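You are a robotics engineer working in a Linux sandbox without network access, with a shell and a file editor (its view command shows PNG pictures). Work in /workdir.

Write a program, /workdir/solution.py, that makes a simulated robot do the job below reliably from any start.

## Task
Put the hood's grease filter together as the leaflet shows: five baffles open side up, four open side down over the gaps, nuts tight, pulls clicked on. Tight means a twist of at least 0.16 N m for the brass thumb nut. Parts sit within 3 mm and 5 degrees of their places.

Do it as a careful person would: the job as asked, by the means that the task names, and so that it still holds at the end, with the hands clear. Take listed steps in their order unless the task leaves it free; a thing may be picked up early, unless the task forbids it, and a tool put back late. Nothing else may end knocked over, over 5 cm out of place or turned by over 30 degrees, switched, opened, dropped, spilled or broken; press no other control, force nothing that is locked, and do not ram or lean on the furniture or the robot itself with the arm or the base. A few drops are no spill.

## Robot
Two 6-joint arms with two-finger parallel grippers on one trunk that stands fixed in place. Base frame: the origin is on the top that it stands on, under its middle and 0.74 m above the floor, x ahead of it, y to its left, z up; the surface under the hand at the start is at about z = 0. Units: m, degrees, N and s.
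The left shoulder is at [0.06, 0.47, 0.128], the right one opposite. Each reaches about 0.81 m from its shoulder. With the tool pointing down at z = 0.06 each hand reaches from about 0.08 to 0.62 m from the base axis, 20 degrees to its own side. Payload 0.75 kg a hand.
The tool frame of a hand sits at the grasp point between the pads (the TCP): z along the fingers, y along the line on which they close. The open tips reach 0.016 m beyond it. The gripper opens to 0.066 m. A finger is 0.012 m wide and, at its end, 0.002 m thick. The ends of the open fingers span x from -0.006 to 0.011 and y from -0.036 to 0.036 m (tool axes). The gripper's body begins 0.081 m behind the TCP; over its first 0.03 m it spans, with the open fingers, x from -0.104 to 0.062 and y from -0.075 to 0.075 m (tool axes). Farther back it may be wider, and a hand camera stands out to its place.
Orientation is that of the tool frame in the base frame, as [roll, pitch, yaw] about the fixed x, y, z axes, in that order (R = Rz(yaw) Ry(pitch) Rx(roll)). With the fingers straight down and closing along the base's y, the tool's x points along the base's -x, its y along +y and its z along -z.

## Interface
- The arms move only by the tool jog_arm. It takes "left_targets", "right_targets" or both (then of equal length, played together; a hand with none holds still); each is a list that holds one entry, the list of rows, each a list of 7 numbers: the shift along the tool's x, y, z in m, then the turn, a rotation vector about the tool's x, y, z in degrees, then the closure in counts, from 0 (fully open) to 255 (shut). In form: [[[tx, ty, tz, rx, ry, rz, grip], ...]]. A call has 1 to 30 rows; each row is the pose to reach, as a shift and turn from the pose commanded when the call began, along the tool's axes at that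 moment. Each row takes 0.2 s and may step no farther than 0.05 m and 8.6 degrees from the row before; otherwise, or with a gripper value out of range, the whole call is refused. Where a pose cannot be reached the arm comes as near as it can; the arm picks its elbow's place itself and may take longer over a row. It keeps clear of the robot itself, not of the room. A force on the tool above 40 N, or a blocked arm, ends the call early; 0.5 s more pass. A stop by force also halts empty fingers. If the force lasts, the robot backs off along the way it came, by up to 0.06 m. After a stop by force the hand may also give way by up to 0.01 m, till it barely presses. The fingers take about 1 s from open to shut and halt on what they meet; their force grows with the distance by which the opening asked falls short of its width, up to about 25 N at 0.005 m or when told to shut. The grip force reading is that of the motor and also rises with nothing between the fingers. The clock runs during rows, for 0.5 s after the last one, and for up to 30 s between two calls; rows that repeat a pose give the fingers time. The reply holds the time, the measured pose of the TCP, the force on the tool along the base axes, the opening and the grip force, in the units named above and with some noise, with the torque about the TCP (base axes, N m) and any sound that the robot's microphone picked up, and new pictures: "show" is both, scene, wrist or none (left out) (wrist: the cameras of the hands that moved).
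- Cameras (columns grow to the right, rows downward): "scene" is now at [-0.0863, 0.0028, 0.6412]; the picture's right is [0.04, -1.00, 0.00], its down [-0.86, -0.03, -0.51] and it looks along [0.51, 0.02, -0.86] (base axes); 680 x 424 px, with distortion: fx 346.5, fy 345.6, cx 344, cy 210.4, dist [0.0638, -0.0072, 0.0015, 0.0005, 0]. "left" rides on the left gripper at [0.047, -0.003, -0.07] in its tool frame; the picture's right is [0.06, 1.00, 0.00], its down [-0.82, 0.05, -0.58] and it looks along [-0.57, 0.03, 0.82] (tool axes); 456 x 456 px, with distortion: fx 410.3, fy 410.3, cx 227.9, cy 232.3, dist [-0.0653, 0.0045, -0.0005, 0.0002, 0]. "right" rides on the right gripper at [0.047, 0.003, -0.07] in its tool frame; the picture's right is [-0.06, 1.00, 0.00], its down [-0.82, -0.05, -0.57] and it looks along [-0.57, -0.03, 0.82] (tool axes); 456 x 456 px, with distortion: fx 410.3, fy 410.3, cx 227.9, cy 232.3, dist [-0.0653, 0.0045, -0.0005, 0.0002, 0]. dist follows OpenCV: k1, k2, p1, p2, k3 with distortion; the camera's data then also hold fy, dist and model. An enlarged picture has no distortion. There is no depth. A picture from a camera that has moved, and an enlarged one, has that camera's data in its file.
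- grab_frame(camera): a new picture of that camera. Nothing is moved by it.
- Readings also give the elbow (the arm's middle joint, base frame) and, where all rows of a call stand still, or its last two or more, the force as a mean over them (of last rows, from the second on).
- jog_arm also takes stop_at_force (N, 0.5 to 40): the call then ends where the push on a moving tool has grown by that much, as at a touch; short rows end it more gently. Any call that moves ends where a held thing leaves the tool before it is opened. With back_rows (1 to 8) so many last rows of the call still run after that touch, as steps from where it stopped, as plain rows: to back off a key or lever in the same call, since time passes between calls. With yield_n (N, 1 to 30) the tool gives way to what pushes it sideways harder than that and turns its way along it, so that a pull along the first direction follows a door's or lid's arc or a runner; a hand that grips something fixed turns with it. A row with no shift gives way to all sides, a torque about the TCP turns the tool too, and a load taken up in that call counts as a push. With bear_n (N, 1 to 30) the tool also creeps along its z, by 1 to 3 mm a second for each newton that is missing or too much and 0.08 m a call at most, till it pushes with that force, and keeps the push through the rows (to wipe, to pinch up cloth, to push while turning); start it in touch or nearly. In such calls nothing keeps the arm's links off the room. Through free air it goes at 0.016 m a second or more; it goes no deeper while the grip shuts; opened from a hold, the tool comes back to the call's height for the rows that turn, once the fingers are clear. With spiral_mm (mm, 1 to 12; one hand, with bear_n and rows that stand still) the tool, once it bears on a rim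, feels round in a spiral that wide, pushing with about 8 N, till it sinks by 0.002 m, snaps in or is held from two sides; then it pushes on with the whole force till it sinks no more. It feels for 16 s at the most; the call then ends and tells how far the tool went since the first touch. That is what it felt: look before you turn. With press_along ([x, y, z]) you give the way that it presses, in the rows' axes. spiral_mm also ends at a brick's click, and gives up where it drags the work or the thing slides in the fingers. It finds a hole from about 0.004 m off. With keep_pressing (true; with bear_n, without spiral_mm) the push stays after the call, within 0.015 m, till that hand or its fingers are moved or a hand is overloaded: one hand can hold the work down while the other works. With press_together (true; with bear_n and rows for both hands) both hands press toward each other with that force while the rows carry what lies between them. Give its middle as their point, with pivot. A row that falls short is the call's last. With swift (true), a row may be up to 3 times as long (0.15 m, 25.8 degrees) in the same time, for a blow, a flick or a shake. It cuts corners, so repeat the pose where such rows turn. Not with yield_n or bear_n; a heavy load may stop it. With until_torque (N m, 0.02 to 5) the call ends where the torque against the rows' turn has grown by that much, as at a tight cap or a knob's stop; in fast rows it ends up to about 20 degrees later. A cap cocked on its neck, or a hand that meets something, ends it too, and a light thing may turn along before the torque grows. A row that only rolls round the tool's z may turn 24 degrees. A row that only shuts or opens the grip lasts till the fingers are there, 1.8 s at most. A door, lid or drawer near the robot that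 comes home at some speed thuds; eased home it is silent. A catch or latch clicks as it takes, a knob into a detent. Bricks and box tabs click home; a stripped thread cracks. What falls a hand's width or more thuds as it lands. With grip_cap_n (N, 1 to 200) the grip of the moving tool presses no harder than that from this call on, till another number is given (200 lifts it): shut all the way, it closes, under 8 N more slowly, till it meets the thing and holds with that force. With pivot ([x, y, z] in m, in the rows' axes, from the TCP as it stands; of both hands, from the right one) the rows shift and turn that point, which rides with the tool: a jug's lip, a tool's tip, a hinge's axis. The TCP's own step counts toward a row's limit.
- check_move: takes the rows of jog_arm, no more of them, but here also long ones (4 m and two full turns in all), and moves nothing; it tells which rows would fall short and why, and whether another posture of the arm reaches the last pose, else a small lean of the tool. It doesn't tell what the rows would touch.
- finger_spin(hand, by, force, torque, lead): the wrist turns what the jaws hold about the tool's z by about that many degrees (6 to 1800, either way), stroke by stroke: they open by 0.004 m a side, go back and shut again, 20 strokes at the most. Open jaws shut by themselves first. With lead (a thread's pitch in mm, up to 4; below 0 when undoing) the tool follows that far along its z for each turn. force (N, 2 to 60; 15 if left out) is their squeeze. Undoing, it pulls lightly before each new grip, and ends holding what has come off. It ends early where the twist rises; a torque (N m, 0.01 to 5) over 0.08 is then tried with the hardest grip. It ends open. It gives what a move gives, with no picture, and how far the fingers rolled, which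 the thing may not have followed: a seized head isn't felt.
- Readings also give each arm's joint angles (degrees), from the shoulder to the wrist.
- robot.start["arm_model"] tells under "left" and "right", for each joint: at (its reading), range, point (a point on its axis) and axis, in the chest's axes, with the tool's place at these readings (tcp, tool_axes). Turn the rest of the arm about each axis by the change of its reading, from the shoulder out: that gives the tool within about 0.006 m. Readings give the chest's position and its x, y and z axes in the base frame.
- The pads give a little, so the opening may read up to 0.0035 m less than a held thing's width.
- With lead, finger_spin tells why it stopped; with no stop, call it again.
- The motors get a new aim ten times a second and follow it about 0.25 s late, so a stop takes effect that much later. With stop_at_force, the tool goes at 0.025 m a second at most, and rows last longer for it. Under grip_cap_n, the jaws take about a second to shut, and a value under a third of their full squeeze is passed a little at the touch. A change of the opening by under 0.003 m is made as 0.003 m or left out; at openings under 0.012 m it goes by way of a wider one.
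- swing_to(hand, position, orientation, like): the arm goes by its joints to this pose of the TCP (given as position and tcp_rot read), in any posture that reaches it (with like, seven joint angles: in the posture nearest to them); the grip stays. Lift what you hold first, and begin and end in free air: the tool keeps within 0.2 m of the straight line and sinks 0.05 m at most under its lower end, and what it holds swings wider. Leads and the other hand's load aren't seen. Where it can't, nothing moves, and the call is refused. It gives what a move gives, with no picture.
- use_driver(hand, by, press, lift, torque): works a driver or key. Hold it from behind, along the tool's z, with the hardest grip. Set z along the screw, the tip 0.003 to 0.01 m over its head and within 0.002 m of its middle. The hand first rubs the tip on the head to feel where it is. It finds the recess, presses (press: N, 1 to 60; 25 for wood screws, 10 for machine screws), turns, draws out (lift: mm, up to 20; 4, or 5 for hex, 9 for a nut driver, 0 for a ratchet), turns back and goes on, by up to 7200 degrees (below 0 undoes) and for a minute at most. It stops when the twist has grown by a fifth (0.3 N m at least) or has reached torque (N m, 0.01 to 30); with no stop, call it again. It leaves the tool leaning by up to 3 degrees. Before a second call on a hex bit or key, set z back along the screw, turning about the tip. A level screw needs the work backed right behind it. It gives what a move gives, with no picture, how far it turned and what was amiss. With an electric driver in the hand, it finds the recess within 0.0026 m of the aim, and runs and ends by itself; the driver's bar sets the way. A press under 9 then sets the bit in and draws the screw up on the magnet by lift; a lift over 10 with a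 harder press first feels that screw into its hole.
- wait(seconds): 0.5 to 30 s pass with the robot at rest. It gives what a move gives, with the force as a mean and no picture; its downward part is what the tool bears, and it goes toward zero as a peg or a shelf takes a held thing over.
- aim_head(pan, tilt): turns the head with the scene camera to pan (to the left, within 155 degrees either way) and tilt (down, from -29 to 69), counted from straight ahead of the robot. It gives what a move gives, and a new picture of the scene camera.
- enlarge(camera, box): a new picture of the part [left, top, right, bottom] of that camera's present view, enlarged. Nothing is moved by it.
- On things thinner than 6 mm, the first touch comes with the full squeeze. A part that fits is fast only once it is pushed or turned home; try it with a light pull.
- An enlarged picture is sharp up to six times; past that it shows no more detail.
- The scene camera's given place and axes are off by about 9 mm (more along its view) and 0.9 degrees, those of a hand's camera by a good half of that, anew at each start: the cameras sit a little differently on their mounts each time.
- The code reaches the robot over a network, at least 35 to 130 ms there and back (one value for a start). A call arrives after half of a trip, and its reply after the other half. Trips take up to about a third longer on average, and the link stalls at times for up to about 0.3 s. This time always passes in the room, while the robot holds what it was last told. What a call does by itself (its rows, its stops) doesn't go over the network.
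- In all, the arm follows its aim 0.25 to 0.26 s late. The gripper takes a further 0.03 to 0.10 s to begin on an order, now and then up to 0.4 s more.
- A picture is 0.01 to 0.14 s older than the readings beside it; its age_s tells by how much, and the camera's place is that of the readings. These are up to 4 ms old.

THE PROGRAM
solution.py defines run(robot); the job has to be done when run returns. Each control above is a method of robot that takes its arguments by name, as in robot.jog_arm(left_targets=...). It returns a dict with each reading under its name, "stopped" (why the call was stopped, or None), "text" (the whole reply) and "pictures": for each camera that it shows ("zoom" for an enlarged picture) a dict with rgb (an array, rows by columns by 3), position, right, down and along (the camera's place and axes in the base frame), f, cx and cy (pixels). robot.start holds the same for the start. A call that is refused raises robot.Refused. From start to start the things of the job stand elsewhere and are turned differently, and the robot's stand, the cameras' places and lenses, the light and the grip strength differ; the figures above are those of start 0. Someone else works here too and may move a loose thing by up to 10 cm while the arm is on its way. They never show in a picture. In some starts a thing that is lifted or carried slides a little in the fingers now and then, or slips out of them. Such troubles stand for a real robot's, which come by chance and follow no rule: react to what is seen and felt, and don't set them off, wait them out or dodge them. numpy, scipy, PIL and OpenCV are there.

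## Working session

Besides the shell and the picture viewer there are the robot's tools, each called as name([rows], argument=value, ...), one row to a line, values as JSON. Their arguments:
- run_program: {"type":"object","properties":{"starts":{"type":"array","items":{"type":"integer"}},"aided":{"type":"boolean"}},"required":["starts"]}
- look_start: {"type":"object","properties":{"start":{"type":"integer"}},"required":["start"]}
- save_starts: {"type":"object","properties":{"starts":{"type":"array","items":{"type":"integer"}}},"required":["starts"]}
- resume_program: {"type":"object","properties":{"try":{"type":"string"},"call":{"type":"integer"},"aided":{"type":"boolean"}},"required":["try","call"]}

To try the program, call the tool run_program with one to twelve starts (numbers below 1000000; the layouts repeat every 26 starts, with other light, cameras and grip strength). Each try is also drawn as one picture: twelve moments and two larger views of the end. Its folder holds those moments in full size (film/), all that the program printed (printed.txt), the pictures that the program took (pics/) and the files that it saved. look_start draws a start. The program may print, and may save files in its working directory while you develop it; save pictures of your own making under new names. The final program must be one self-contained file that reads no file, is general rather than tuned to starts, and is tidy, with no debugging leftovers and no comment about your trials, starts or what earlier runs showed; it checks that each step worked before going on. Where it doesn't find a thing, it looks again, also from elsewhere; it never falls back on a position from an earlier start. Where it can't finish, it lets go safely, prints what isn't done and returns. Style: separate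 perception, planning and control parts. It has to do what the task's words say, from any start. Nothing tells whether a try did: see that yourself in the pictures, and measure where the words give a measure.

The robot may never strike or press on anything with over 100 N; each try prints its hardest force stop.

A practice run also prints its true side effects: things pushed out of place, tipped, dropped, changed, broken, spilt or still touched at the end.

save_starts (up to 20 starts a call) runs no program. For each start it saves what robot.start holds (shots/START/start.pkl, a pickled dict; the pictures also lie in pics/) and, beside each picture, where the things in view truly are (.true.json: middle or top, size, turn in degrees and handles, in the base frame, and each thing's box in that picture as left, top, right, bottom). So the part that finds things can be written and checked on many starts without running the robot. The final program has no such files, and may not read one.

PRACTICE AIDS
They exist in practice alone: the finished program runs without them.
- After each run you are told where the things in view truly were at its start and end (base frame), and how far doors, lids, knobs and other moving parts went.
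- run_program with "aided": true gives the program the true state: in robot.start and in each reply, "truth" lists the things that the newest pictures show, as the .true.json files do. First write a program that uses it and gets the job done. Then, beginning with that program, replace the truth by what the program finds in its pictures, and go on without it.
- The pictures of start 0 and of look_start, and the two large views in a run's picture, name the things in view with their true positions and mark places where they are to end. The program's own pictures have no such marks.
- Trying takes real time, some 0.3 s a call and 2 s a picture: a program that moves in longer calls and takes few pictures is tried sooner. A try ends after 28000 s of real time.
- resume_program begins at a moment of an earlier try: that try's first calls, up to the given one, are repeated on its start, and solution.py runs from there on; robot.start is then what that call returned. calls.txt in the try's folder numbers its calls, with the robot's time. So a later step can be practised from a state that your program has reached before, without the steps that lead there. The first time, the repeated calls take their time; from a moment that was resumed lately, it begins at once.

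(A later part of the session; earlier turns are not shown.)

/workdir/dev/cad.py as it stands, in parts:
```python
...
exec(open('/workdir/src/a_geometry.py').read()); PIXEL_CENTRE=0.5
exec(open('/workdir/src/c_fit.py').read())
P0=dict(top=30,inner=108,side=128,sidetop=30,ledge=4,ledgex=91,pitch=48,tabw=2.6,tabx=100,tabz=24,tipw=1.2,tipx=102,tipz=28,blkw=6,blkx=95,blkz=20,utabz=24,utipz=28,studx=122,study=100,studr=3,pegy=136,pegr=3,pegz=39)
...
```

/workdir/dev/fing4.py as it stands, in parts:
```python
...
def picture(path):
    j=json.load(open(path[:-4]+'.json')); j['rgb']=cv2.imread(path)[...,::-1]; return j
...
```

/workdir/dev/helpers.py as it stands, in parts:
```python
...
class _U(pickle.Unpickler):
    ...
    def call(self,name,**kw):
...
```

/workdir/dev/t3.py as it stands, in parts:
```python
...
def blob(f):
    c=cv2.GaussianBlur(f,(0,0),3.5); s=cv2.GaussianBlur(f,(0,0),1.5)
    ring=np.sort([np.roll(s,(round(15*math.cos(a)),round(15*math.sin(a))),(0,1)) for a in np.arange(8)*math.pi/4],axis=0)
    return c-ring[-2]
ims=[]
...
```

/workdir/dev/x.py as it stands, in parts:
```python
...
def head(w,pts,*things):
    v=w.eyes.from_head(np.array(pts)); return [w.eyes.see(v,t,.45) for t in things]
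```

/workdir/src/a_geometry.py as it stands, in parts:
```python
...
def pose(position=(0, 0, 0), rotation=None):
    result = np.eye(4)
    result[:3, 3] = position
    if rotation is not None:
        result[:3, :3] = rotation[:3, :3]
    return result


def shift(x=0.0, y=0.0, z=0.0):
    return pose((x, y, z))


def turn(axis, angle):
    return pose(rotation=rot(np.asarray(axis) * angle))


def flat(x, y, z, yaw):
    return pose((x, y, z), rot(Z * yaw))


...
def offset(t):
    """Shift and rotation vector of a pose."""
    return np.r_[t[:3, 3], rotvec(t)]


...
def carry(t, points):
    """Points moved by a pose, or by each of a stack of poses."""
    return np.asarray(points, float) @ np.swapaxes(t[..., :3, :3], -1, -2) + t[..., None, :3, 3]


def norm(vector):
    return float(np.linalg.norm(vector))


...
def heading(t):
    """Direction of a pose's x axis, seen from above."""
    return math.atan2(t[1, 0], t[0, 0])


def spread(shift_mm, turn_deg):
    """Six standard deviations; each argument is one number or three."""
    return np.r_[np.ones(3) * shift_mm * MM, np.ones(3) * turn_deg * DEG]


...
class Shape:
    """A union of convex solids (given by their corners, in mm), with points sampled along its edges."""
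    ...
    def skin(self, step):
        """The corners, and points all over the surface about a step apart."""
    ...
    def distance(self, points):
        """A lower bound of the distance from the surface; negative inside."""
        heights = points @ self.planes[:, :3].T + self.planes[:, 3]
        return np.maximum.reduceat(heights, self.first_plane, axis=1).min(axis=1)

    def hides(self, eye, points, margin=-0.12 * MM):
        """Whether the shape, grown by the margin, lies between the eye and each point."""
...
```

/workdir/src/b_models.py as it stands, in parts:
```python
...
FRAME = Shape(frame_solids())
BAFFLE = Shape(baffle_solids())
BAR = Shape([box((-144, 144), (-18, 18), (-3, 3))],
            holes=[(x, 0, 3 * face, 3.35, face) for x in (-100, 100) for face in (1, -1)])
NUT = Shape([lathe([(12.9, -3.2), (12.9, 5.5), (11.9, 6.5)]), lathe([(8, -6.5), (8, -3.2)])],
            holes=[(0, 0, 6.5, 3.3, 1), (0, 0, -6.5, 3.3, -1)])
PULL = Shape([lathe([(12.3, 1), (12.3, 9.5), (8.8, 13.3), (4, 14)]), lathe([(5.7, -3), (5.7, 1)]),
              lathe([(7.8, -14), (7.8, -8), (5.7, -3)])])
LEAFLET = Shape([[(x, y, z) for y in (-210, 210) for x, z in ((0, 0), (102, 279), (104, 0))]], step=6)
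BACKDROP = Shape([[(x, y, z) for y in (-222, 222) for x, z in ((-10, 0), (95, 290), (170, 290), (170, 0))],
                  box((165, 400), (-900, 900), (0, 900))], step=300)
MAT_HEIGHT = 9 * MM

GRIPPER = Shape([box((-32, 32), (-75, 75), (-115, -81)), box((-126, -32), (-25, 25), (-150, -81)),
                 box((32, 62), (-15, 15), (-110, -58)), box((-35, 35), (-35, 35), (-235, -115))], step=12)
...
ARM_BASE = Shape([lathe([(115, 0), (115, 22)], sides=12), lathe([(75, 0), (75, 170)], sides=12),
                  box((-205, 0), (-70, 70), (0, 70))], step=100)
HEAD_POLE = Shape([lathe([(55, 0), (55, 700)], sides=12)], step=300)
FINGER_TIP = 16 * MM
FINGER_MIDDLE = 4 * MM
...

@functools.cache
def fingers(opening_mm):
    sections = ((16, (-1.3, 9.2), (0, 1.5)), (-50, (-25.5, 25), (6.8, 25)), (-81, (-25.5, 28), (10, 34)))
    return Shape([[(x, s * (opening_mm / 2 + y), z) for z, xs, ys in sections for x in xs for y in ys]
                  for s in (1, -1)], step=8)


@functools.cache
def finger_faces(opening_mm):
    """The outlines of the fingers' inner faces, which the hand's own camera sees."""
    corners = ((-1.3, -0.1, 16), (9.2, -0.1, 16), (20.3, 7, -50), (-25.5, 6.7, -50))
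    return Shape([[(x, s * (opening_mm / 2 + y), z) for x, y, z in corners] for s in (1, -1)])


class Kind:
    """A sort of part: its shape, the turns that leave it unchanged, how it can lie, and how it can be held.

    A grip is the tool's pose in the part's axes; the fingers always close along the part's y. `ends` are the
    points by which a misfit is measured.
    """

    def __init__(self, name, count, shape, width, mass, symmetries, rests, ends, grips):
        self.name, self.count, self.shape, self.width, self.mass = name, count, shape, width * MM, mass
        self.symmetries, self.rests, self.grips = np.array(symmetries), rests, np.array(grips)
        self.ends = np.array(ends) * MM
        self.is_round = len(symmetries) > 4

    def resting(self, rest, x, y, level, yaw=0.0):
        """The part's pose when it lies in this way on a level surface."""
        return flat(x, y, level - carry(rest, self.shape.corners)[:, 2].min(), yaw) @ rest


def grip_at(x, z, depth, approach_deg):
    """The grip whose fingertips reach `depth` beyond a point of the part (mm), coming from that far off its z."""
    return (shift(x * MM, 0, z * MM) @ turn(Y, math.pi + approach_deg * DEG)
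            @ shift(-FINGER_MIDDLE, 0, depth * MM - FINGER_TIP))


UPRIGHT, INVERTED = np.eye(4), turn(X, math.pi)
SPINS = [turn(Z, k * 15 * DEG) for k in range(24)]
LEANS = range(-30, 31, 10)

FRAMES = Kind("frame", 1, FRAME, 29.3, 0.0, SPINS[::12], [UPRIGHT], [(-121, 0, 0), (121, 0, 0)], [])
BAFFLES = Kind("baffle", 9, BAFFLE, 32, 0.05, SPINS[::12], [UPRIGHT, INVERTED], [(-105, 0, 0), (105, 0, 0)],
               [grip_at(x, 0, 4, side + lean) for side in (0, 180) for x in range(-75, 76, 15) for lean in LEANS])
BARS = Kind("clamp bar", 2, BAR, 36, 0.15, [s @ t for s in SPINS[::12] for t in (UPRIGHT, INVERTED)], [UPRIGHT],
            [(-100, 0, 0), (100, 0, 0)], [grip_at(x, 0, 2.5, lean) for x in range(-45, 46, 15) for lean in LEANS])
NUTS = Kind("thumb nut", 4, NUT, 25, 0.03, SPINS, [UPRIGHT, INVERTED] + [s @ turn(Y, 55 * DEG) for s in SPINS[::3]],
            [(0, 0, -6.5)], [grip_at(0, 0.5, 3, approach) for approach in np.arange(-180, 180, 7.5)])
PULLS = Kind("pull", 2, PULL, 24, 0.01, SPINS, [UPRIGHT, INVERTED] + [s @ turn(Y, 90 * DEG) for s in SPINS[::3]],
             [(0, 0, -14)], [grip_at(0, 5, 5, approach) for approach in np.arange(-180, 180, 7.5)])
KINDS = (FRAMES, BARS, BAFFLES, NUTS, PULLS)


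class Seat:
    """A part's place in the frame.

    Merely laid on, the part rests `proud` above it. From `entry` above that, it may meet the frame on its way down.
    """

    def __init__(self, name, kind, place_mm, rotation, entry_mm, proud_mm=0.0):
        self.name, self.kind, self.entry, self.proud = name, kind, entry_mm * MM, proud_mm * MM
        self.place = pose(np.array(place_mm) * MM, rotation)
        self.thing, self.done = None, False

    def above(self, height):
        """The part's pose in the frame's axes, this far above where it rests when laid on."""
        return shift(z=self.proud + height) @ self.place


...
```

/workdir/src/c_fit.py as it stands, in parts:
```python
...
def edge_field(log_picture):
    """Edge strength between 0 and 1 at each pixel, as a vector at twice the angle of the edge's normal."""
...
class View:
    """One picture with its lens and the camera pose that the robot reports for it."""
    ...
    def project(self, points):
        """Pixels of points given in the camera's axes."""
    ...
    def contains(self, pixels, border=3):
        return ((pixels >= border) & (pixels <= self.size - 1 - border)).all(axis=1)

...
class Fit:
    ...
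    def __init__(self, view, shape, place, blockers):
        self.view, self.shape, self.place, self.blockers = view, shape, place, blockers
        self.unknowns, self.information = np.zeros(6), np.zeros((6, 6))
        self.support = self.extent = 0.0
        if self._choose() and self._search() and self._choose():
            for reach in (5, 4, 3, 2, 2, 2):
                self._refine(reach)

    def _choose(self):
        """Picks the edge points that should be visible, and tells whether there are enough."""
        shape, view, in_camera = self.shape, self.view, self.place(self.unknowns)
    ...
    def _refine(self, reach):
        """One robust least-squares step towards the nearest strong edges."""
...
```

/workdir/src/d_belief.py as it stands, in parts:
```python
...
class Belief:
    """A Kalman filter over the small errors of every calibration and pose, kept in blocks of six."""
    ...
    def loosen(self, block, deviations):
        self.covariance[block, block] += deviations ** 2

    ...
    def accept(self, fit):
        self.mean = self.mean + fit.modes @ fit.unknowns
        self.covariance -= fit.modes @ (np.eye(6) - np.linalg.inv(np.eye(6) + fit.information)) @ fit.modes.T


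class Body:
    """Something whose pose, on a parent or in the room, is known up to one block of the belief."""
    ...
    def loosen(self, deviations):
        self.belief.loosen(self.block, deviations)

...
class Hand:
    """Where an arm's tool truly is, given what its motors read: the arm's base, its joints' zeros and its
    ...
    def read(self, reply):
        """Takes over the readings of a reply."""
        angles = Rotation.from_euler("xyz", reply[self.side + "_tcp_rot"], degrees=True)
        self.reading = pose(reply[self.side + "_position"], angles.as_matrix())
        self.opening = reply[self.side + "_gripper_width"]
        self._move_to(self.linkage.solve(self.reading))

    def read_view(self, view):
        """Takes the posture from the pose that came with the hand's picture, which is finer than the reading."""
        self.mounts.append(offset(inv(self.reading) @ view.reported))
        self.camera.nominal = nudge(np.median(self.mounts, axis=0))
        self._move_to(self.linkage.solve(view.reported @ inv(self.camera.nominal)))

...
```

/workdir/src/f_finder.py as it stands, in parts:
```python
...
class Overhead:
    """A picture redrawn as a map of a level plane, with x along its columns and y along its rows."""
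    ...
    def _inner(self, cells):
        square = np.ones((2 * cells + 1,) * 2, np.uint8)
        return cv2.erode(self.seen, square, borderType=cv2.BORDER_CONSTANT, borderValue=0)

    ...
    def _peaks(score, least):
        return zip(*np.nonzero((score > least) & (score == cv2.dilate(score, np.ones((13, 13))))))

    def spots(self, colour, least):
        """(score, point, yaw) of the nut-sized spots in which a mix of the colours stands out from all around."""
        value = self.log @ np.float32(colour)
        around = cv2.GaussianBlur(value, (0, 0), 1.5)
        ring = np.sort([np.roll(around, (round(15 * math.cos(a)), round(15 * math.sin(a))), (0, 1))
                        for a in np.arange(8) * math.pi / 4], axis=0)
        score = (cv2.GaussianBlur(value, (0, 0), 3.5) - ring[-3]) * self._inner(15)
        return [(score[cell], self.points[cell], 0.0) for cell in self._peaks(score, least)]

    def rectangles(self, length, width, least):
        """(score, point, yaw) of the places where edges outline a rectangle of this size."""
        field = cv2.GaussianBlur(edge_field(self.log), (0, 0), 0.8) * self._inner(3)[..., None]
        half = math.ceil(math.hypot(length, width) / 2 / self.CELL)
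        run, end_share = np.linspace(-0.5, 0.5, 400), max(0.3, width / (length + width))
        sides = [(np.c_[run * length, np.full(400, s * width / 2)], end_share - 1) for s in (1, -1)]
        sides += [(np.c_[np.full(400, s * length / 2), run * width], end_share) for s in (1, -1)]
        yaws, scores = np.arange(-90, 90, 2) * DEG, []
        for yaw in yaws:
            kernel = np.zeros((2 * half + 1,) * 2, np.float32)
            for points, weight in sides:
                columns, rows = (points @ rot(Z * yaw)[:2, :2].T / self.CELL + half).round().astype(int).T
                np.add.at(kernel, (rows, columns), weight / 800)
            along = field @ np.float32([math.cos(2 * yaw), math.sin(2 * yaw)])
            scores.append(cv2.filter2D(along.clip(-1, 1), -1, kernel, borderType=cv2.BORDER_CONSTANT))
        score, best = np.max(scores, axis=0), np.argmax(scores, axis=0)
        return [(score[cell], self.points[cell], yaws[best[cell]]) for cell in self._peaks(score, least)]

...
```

View /workdir/dev/a.png

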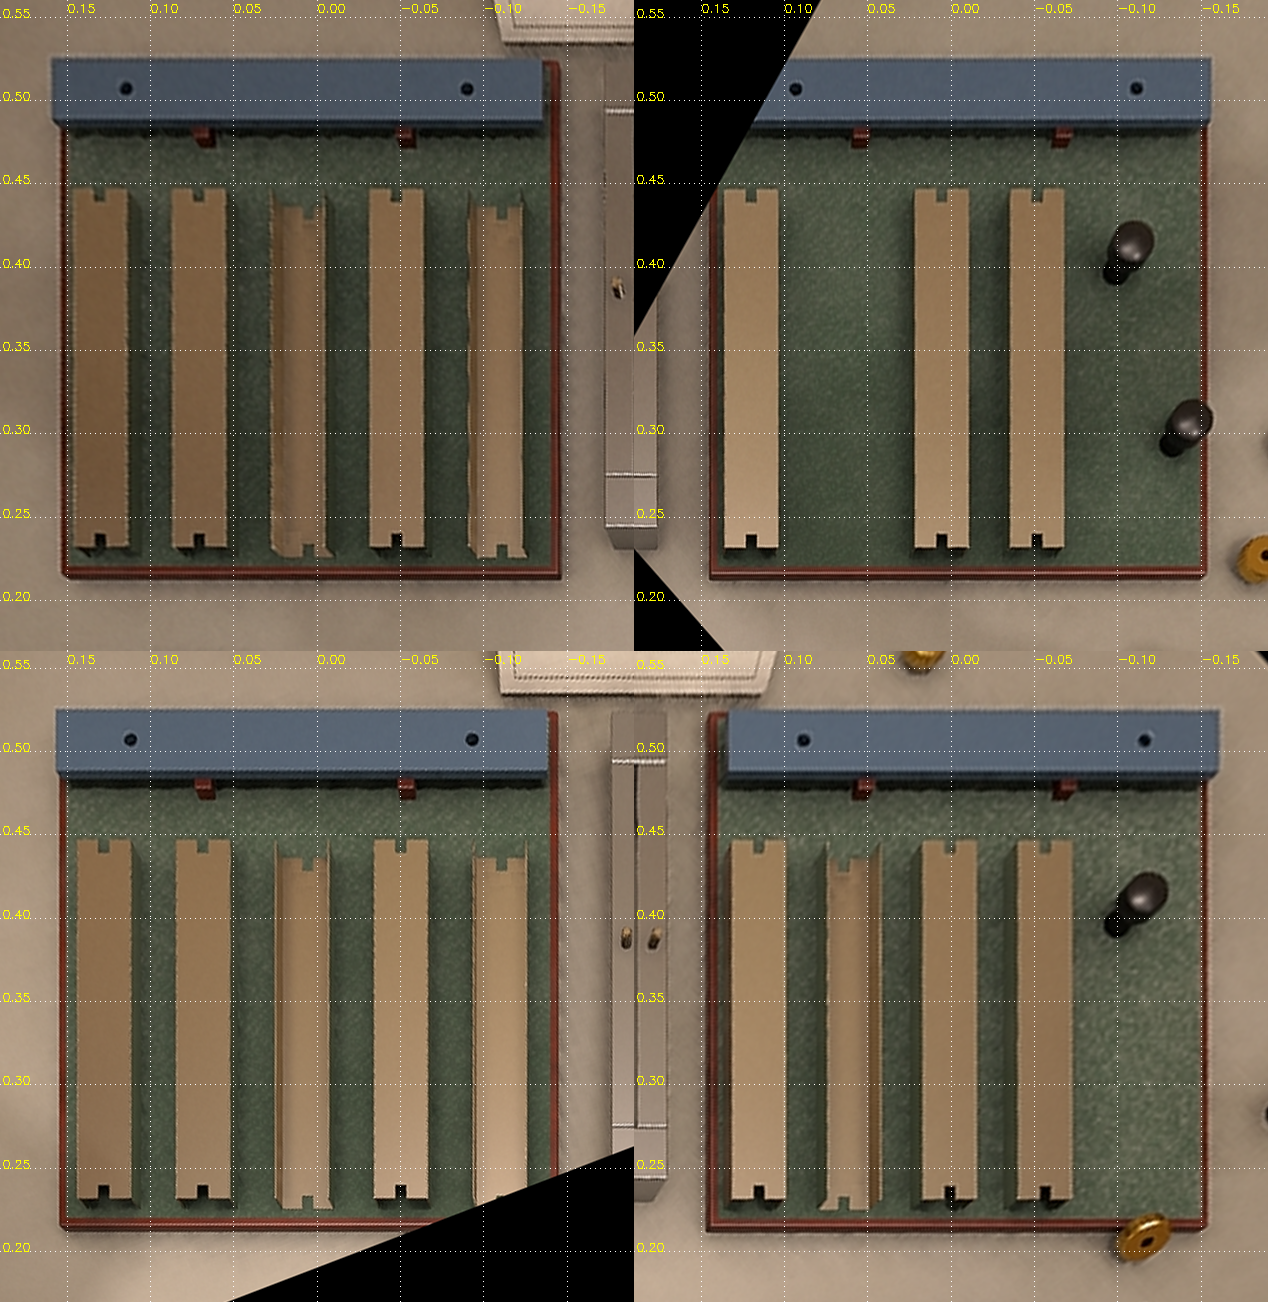

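```bash
cd /workdir; python - <<'E'
p='src/b_models.py'; s=open(p).read()
s=s.replace('''MAT_HEIGHT = 9 * MM
''','''MAT = Shape([box((-152, 152), (-149, 149), (0, 9))], step=4)
BAR_RESTS = Shape([box((x - 7, x + 7), (-23, 23), (-12, -3)) for x in (-60, 60)], step=50)
''')
a=s.index('class Kind:'); b=s.index('class Seat:')
s=s[:a]+'''class Kind:
    """A sort of thing: its shape, the turns that leave it unchanged, how it can lie, and how it can be held.

    A grip is the tool's pose in the part's axes; the fingers close along the part's y, over `width`.
    `ends` are the points by which a misfit is measured, and `outlines` the rectangles that it shows from above.
    """

    def __init__(self, name, count, shape, symmetries, rests, ends, outlines=(), width=0.0, mass=0.0, grips=()):
        self.name, self.count, self.shape, self.width, self.mass = name, count, shape, width * MM, mass
        self.symmetries, self.rests, self.grips = np.array(symmetries), rests, np.array(grips)
        self.ends, self.outlines = np.array(ends) * MM, np.array(outlines) * MM
        self.is_round = not outlines

    def resting(self, rest, x, y, level, yaw=0.0):
        """The pose in which it lies in this way on a level surface."""
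        return flat(x, y, level - carry(rest, self.shape.corners)[:, 2].min(), yaw) @ rest


def grip_at(x, z, depth, approach_deg):
    """The grip whose fingertips reach `depth` beyond a point of the part (mm), coming from that far off its z."""
    return (shift(x * MM, 0, z * MM) @ turn(Y, math.pi + approach_deg * DEG)
            @ shift(-FINGER_MIDDLE, 0, depth * MM - FINGER_TIP))


def both_ends(x):
    return [(-x, 0, 0), (x, 0, 0)]


UPRIGHT, INVERTED = np.eye(4), turn(X, math.pi)
SPINS = [turn(Z, k * 15 * DEG) for k in range(24)]
HALF_TURNS = SPINS[::12]
LEANS, ALL_ROUND = range(-30, 31, 10), np.arange(-180, 180, 7.5)

FRAMES = Kind("frame", 1, FRAME, [UPRIGHT], [UPRIGHT], both_ends(121), [(272, 288), (213.4, 252.4)], width=36.5,
              grips=[flat(-117.7 * MM, 0, 0, yaw * DEG) @ grip_at(0, 23, 4, lean) for yaw in (90, -90) for lean in LEANS])
MATS = Kind("mat", 2, MAT, HALF_TURNS, [UPRIGHT], both_ends(150), [(304, 298)])
LEAFLETS = Kind("leaflet", 1, LEAFLET, [UPRIGHT], [UPRIGHT], both_ends(50), [(104, 420)])
BAFFLES = Kind("baffle", 9, BAFFLE, HALF_TURNS, [UPRIGHT, INVERTED], both_ends(105), [(210, 32)], width=32, mass=0.05,
               grips=[grip_at(x, 0, 4, side + lean) for side in (0, 180) for x in range(-75, 76, 15) for lean in LEANS])
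BARS = Kind("clamp bar", 2, BAR, HALF_TURNS + [s @ INVERTED for s in HALF_TURNS], [UPRIGHT], both_ends(100),
            [(288, 36)], width=36, mass=0.15, grips=[grip_at(x, 0, 2.5, lean) for x in range(-45, 46, 15) for lean in LEANS])
NUTS = Kind("thumb nut", 4, NUT, SPINS, [UPRIGHT, INVERTED] + [s @ turn(Y, 55 * DEG) for s in SPINS[::3]],
            [(0, 0, -6.5)], width=25, mass=0.03, grips=[grip_at(0, 0.5, 3, approach) for approach in ALL_ROUND])
PULLS = Kind("pull", 2, PULL, SPINS, [UPRIGHT, INVERTED] + [s @ turn(Y, 90 * DEG) for s in SPINS[::3]],
             [(0, 0, -14)], width=24, mass=0.01, grips=[grip_at(0, 5, 5, approach) for approach in ALL_ROUND])
KINDS = (FRAMES, LEAFLETS, BARS, MATS, BAFFLES, NUTS, PULLS)


'''+s[b:]
s=s.replace('''class Kind:''','''@functools.cache
def hand_probes(opening_mm):
    """Points all over the fingers and the gripper; those near the fingertips lie closer together."""
    fine = fingers(opening_mm).skin(4 * MM)
    return np.vstack([fine[fine[:, 2] > -28 * MM], fingers(opening_mm).skin(20 * MM), GRIPPER.skin(25 * MM)])


class Kind:''',1)
open(p,'w').write(s)
E
cat > src/e_eyes.py <<'E'
# ======================================================================================
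# Perception: the bench and the things on it
# ======================================================================================

class Thing(Body):
    """The frame, a part, a mat or the leaflet. Its parent is the hand that holds it or the frame that it sits in."""

    def __init__(self, belief, kind):
        super().__init__(belief, None, np.eye(4), spread(0, 0))
        self.kind, self.shape = kind, kind.shape
        self.found, self.setbacks = False, 0

    def misfit(self, target):
        """How far its ends are from those at a target pose: the most sideways, and the highest."""
        misses = carry(self.pose(), self.kind.ends) - carry(target, self.kind.ends)
        return float(np.hypot(misses[:, 0], misses[:, 1]).max()), float(misses[:, 2].max())


class Relief:
    """The height of whatever stands on the table, as a grid."""

    CELL = 1.5 * MM
    CORNER, SIZE = np.array([-0.24, -0.9]), np.array([760, 1200])

    def __init__(self, solids):
        self.tight = np.zeros(self.SIZE, np.float32)
        for shape, place in solids:
            for planes, corners in shape.solids:
                normals = planes[:, :3] @ place[:3, :3].T
                self._add(normals, planes[:, 3] - normals @ place[:3, 3], carry(place, corners))
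        self.roomy = cv2.dilate(self.tight, np.ones((5, 5)))

    def _cells(self, points):
        return ((points[..., :2] - self.CORNER) / self.CELL + 0.5).astype(int).clip(0, self.SIZE - 1)

    def _add(self, normals, offsets, corners):
        low, high = self._cells(corners.min(axis=0) - self.CELL), self._cells(corners.max(axis=0) + self.CELL) + 1
        xs, ys = (self.CORNER[k] + self.CELL * np.arange(low[k], high[k]) for k in (0, 1))
        offsets = offsets - 0.6 * self.CELL * np.hypot(normals[:, 0], normals[:, 1])
        room = -(xs[:, None, None] * normals[:, 0] + ys[:, None] * normals[:, 1] + offsets)
        up = normals[:, 2] > 1e-4
        top = (room[..., up] / normals[up, 2]).min(axis=2)
        inside = (room[..., ~up] >= top[..., None] * normals[~up, 2]).all(axis=2)
        window = self.tight[low[0]:high[0], low[1]:high[1]]
        np.maximum(window, np.where(inside, np.minimum(top, corners[:, 2].max()), 0), out=window)

    def under(self, points, roomy=False):
        """The heights at these points; `roomy` counts in what stands a few millimetres beside them."""
        cells = self._cells(points)
        return (self.roomy if roomy else self.tight)[cells[..., 0], cells[..., 1]]

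    def headroom(self, points, roomy=False):
        """How far the lowest of each set of points stays above it."""
        return (points[..., 2] - self.under(points, roomy)).min(axis=-1)


class Bench:
    """Everything that is known about the robot's arms and what stands around them."""

    def __init__(self, start):
        self.belief = Belief()
        self.hands = {side: Hand(self.belief, side, start) for side in SIDES}
        self.things = [Thing(self.belief, kind) for kind in KINDS for _ in range(kind.count)]
        self.frame, self.leaflet = self.things[:2]
        self.fixtures = [(HEAD_POLE, np.eye(4))]
        self.fixtures += [(ARM_BASE, shift(*hand.linkage.shoulder[:2])) for hand in self.hands.values()]

    def found(self):
        return [thing for thing in self.things if thing.found]

    def missing(self, kind):
        return [thing for thing in self.things if thing.kind is kind and not thing.found]

    def loose(self, kind):
        return [thing for thing in self.found() if thing.kind is kind and thing.parent is None]

    def held(self, side):
        return next((thing for thing in self.found() if thing.parent is self.hands[side]), None)

    def relief(self, without=()):
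        """The relief of all that is not held. The leaflet counts with a margin and with the wall behind it."""
        standing = [thing for thing in self.found() if thing not in without and not isinstance(thing.parent, Hand)]
        return Relief(self.fixtures + [(BACKDROP if thing is self.leaflet else thing.shape, thing.pose())
                                       for thing in standing])


class Eyes:
    """Takes pictures and corrects the belief by them."""

    def __init__(self, link, bench):
        self.link, self.bench, self.belief, self.hands = link, bench, bench.belief, bench.hands
        self.wide = View(link.reply["pictures"]["scene"])
        self.head = Body(self.belief, None, self.wide.reported, spread((4.5, 4.5, 8), 0.6))
        for side, hand in self.hands.items():
            hand.read_view(View(link.reply["pictures"][side]))

    def from_hand(self, side):
        hand = self.hands[side]
        view = View(self.link.call("grab_frame", camera=side)["pictures"][side])
        hand.read_view(view)
        view.camera = hand.camera
        return view

    def aim_head(self, point):
        x, y, z = point - self.head.pose()[:3, 3]
        pan, tilt = math.atan2(point[1], point[0] + 0.12) / DEG, math.atan2(-z, math.hypot(x, y)) / DEG
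        self.wide = View(self.link.call("aim_head", pan=pan, tilt=min(tilt, 68.0))["pictures"]["scene"])
        self.head.nominal = self.wide.reported

    def from_head(self, points, border=0.02):
        """An enlarged picture of the head's camera that holds these points."""
        if not self.wide.contains(self.wide.project(carry(inv(self.head.pose()), points)), 15).all():
            self.aim_head(points.mean(axis=0))
        local = carry(inv(self.head.pose()), points)
        pixels = self.wide.project(local)
        half = np.ptp(pixels, axis=0) / 2 + border * self.wide.focal / local[:, 2].mean()
        half = np.clip((half / self.wide.size).max(), 1 / 12, 0.45) * self.wide.size
        middle = np.clip((pixels.min(axis=0) + pixels.max(axis=0)) / 2, half, self.wide.size - half)
        corners = np.r_[middle - half, middle + half].round().astype(int).tolist()
        view = View(self.link.call("enlarge", camera="scene", box=corners)["pictures"]["zoom"])
        self.head.nominal, view.camera = view.reported, self.head
        return view

    def blockers(self, view, thing, state=None):
        """The (shape, pose, margin) of whatever may hide a thing in a picture."""
        others = [other for other in self.bench.found() if other is not thing and other.kind is not MATS]
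        found = [(other.shape, other.pose(state), -0.12 * MM) for other in others]
        for hand in self.hands.values():
            solids = hand.solids(hand.joints, state)
            found.append((*solids[0], 1.5 * MM))
            if view.camera is not hand.camera:
                found += [(*solid, 5 * MM) for solid in solids[1:]]
        return found

    def fit(self, view, thing):
        return self.belief.fit(view, view.camera, thing, thing.shape, functools.partial(self.blockers, view, thing))

    def see(self, view, thing, least=0.55, jump=None):
        """Whether the picture shows the thing about where it is believed to be; if so, the belief learns from it.

        With `jump`, the thing may also have moved by about that much since it was last seen.
        """
        fit, before = self.fit(view, thing), self.belief.covariance.copy()
        if jump is not None:
            thing.loosen(jump)
            other = self.fit(view, thing)
            if other.support >= least and other.merit > fit.merit + 0.05:
                fit = other
            else:
                self.belief.covariance = before
        if fit.support >= least:
            self.belief.accept(fit)
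        return fit.support >= least

    def see_fingers(self, view, side):
        """Finds where the hand's camera sits by the outline of the empty fingers."""
        hand = self.hands[side]
        fit = self.belief.fit(view, hand.camera, hand, finger_faces(round(hand.opening / MM)), lambda state: [])
        if fit.support >= 0.7:
            self.belief.accept(fit)
        return fit.support >= 0.7
E
python - <<'E'
p='/workdir/src/c_fit.py'; s=open(p).read()
s=s.replace('''                self._refine(reach)

''','''                self._refine(reach)
        self.merit = self.support - 0.008 * float(self.unknowns @ self.unknowns)

''',1)
open(p,'w').write(s)
p='/workdir/src/f_finder.py'; s=open(p).read()
s=s.replace('ring[-3]','ring[-2]')
a=s.index('    def rectangles(')
s=s[:a]+'''    def rectangles(self, outlines, least):
        """(score, point, yaw) of the places where edges form rectangles of these sizes about one middle."""
        field = cv2.GaussianBlur(edge_field(self.log), (0, 0), 0.8) * self._inner(3)[..., None]
        half, run, sides = math.ceil(norm(outlines[0]) / 2 / self.CELL), np.linspace(-0.5, 0.5, 400), []
        for length, width in outlines:
            end_share = max(0.3, width / (length + width))
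            sides += [(np.c_[run * length, np.full(400, s * width / 2)], end_share - 1) for s in (1, -1)]
            sides += [(np.c_[np.full(400, s * length / 2), run * width], end_share) for s in (1, -1)]
        yaws, scores = np.arange(-90, 90, 2) * DEG, []
        for yaw in yaws:
            kernel = np.zeros((2 * half + 1,) * 2, np.float32)
            for points, weight in sides:
                columns, rows = (points @ rot(Z * yaw)[:2, :2].T / self.CELL + half).round().astype(int).T
                np.add.at(kernel, (rows, columns), weight / 800 / len(outlines))
            along = field @ np.float32([math.cos(2 * yaw), math.sin(2 * yaw)])
            scores.append(cv2.filter2D(along, -1, kernel, borderType=cv2.BORDER_CONSTANT))
        score, best = np.max(scores, axis=0), np.argmax(scores, axis=0)
        return [(score[cell], self.points[cell], yaws[best[cell]]) for cell in self._peaks(score, least)]

    def candidates(self, kind):
        if kind is NUTS:
            return self.spots((0, 1, -1), 0.18)
        if kind is PULLS:
            return self.spots((0, -1, 0), 0.35)
        return self.rectangles(kind.outlines, 0.35)


class Finder:
    """Finds missing things: it lists likely places in pictures and tries each way of lying on a closer one."""

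    TILES = [box((x - 0.2, x + 0.2), (y - 0.28, y + 0.28), (0,)) for y in (0.5, 0.17, -0.17, -0.5) for x in (0.2, 0.5)]

    def __init__(self, eyes):
        self.eyes, self.bench = eyes, eyes.bench
        self.refuted = []

    def search(self, kinds, areas, least):
        """Searches these areas of the table with the head's camera."""
        if any(map(self.bench.missing, kinds)):
            maps = [Overhead(self.eyes.from_head(area, 0.0), 20 * MM) for area in areas]
            for kind in kinds:
                self._verify(kind, maps, least)

    def search_view(self, kinds, view, least):
        """Searches a picture of a hand's camera."""
        for kind in kinds:
            self._verify(kind, [Overhead(view, 20 * MM)], least, view)

    def find_leaflet(self):
        """The leaflet stands behind the frame. If it doesn't show, that place is kept clear of all the same."""
        leaflet, (x, y, _) = self.bench.leaflet, self.bench.frame.pose()[:3, 3]
        leaflet.put(None, shift(x + 0.16, y), spread((12, 15, 0.5), (0.05, 1.5, 2)))
        self.eyes.see(self.eyes.from_head(carry(leaflet.pose(), LEAFLET.corners), 0.03), leaflet, 0.5)
        leaflet.found = True

    def lose(self, thing):
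        """Notes that a thing isn't where it was believed to be."""
        self.refuted.append((thing.kind, thing.pose()[:3, 3]))
        thing.found = False
        thing.put(None, thing.pose(), spread(0, 0))

    def confirm(self, view, thing, least):
        """Whether a closer picture shows a loose part as believed, and not the other way up."""
        place, relief = thing.pose(), self.bench.relief([thing])
        places = [place] + [place @ INVERTED] * (len(thing.kind.rests) > 1)
        fit, place = self._best(view, thing, places, relief, 4)
        self._suppose(thing, place, relief, 4)
        if fit.support >= least:
            self.bench.belief.accept(fit)
        return fit.support >= least

    def _verify(self, kind, maps, least, close_view=None):
        if not self.bench.missing(kind):
            return
        candidates = [(*candidate, overhead.eye) for overhead in maps for candidate in overhead.candidates(kind)]
        candidates.sort(key=lambda candidate: self._doubt(kind, candidate[1]) - candidate[0])
        tried, relief, budget = [], self.bench.relief(), 6 + 2 * len(self.bench.missing(kind))
        for _, point, yaw, eye in candidates:
            if len(tried) == budget or not self.bench.missing(kind):
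                break
            thing = self.bench.missing(kind)[0]
            places = [self._lying(kind, rest, yaw, eye, point, relief) for rest in kind.rests]
            if (any(norm(offset(inv(place) @ places[0]) * [1, 1, 1, 0.1, 0.1, 0.1]) < 10 * MM for place in tried)
                    or self._hidden(eye, point) or self._overlap(kind, places[0]) > 0.4):
                continue
            tried.append(places[0])
            view = close_view or self.eyes.from_head(carry(places[0], kind.shape.corners), 0.025)
            scatter = 8 if kind in (FRAMES, MATS) else 5
            fit, place = self._best(view, thing, places, relief, scatter)
            self._suppose(thing, place, relief, scatter)
            place = thing.pose(self.bench.belief.mean + fit.modes @ fit.unknowns)
            if fit.support - min(0.25, 2 * self._overlap(kind, place)) >= least - 0.2 * (kind is MATS):
                self.bench.belief.accept(fit)
                thing.found, relief = True, self.bench.relief()

    def _doubt(self, kind, point):
        return 0.15 * sum(other is kind and norm((point - place)[:2]) < 25 * MM for other, place in self.refuted)

    def _hidden(self, eye, point):
        solids = self.bench.fixtures[1:] + [(LEAFLET, self.bench.leaflet.pose())] * self.bench.leaflet.found
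        solids += [solid for hand in self.bench.hands.values() for solid in hand.solids(hand.joints)]
        outside = [(shape, inv(place)) for shape, place in solids if shape.distance(carry(inv(place), [eye]))[0] > 0.01]
        return any(shape.hides(carry(back, [eye])[0], carry(back, [point]))[0] for shape, back in outside)

    def _overlap(self, kind, place):
        """The share of a thing at this pose that would lie within the bulk of those found before."""
        points = carry(place, kind.shape.skin(8 * MM) * [0.97, 0.9, 0.7])
        inside = np.zeros(len(points), bool)
        for other in self.bench.found():
            local = carry(inv(other.pose()), points)
            if other.kind is FRAMES:
                inside |= FRAME.distance(local) < 2 * MM
            elif other.kind is not MATS or kind is MATS:
                low, high = other.shape.corners.min(axis=0), other.shape.corners.max(axis=0)
                inside |= ((local > low - [0, 0, 6 * MM]) & (local < high + [0, 0, 6 * MM])).all(axis=1)
        return inside.mean()

    @staticmethod
    def _level(kind, place, relief):
        """The height on which a thing at this pose would balance, and whether anything under it is higher."""
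        if not kind.mass:
            return 0.0, False
        reach = 5 * MM if kind.is_round else kind.ends[1, 0]
        line = place[:3, 3] + np.outer(np.linspace(-reach, reach, 41), rot(Z * heading(place))[:, 0])
        heights = relief.under(line).reshape(-1)
        halves = heights[:21].max(), heights[20:].max()
        return float(min(halves)), bool(np.ptp(halves) > 2 * MM or min(halves) > 12 * MM)

    def _lying(self, kind, rest, yaw, eye, point, relief):
        """The pose of a thing that shows at a point of an overhead map and lies in this way on what is under it."""
        corners = carry(rest, kind.shape.corners)[:, 2]
        showing = min(np.ptp(corners), 28 * MM) * (0.6 if kind.is_round else 1.0)
        for level in np.arange(40, -1, -1) * MM:
            x, y, _ = eye + (point - eye) * (eye[2] - level - showing) / (eye[2] - point[2])
            place = kind.resting(rest, x, y, level, yaw)
            if level <= max(self._level(kind, place, relief)[0] + 0.5 * MM, 15 * MM * (kind is BARS)):
                break
        return place

    def _suppose(self, thing, place, relief, scatter_mm):
        """Sets a thing at a pose, with as much doubt about its height and tilt as what it lies on leaves."""
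        uneven = self._level(thing.kind, place, relief)[1]
        tilted = abs(place[2, 2]) < math.cos(8 * DEG)
        if thing.kind.is_round:
            deviations = spread((scatter_mm,) * 2 + (3 if uneven or tilted else 0.5,), (12 if tilted else 1 + 6 * uneven,) * 2 + (0.1,))
            deviations[3:] = np.r_[deviations[3:5], 0.1 * DEG]
        else:
            height = 5 if thing.kind is BARS else 4 if uneven else 0.4 if thing.kind.mass else 0.05
            deviations = spread((scatter_mm,) * 2 + (height,), (3 * uneven + 0.05, 2.5 * uneven + 0.05, 2))
        thing.put(None, place, deviations)

    def _best(self, view, thing, places, relief, scatter_mm):
        """The best fit among several poses, of which the first is the likeliest, and that pose."""
        fits = []
        for place in places:
            self._suppose(thing, place, relief, scatter_mm)
            fits.append(self.eyes.fit(view, thing))
        best = int(np.argmax([fit.merit - 0.02 * min(k, 3) for k, fit in enumerate(fits)]))
        return fits[best], places[best]
'''
open(p,'w').write(s)
E
```

```text
(no output)
```

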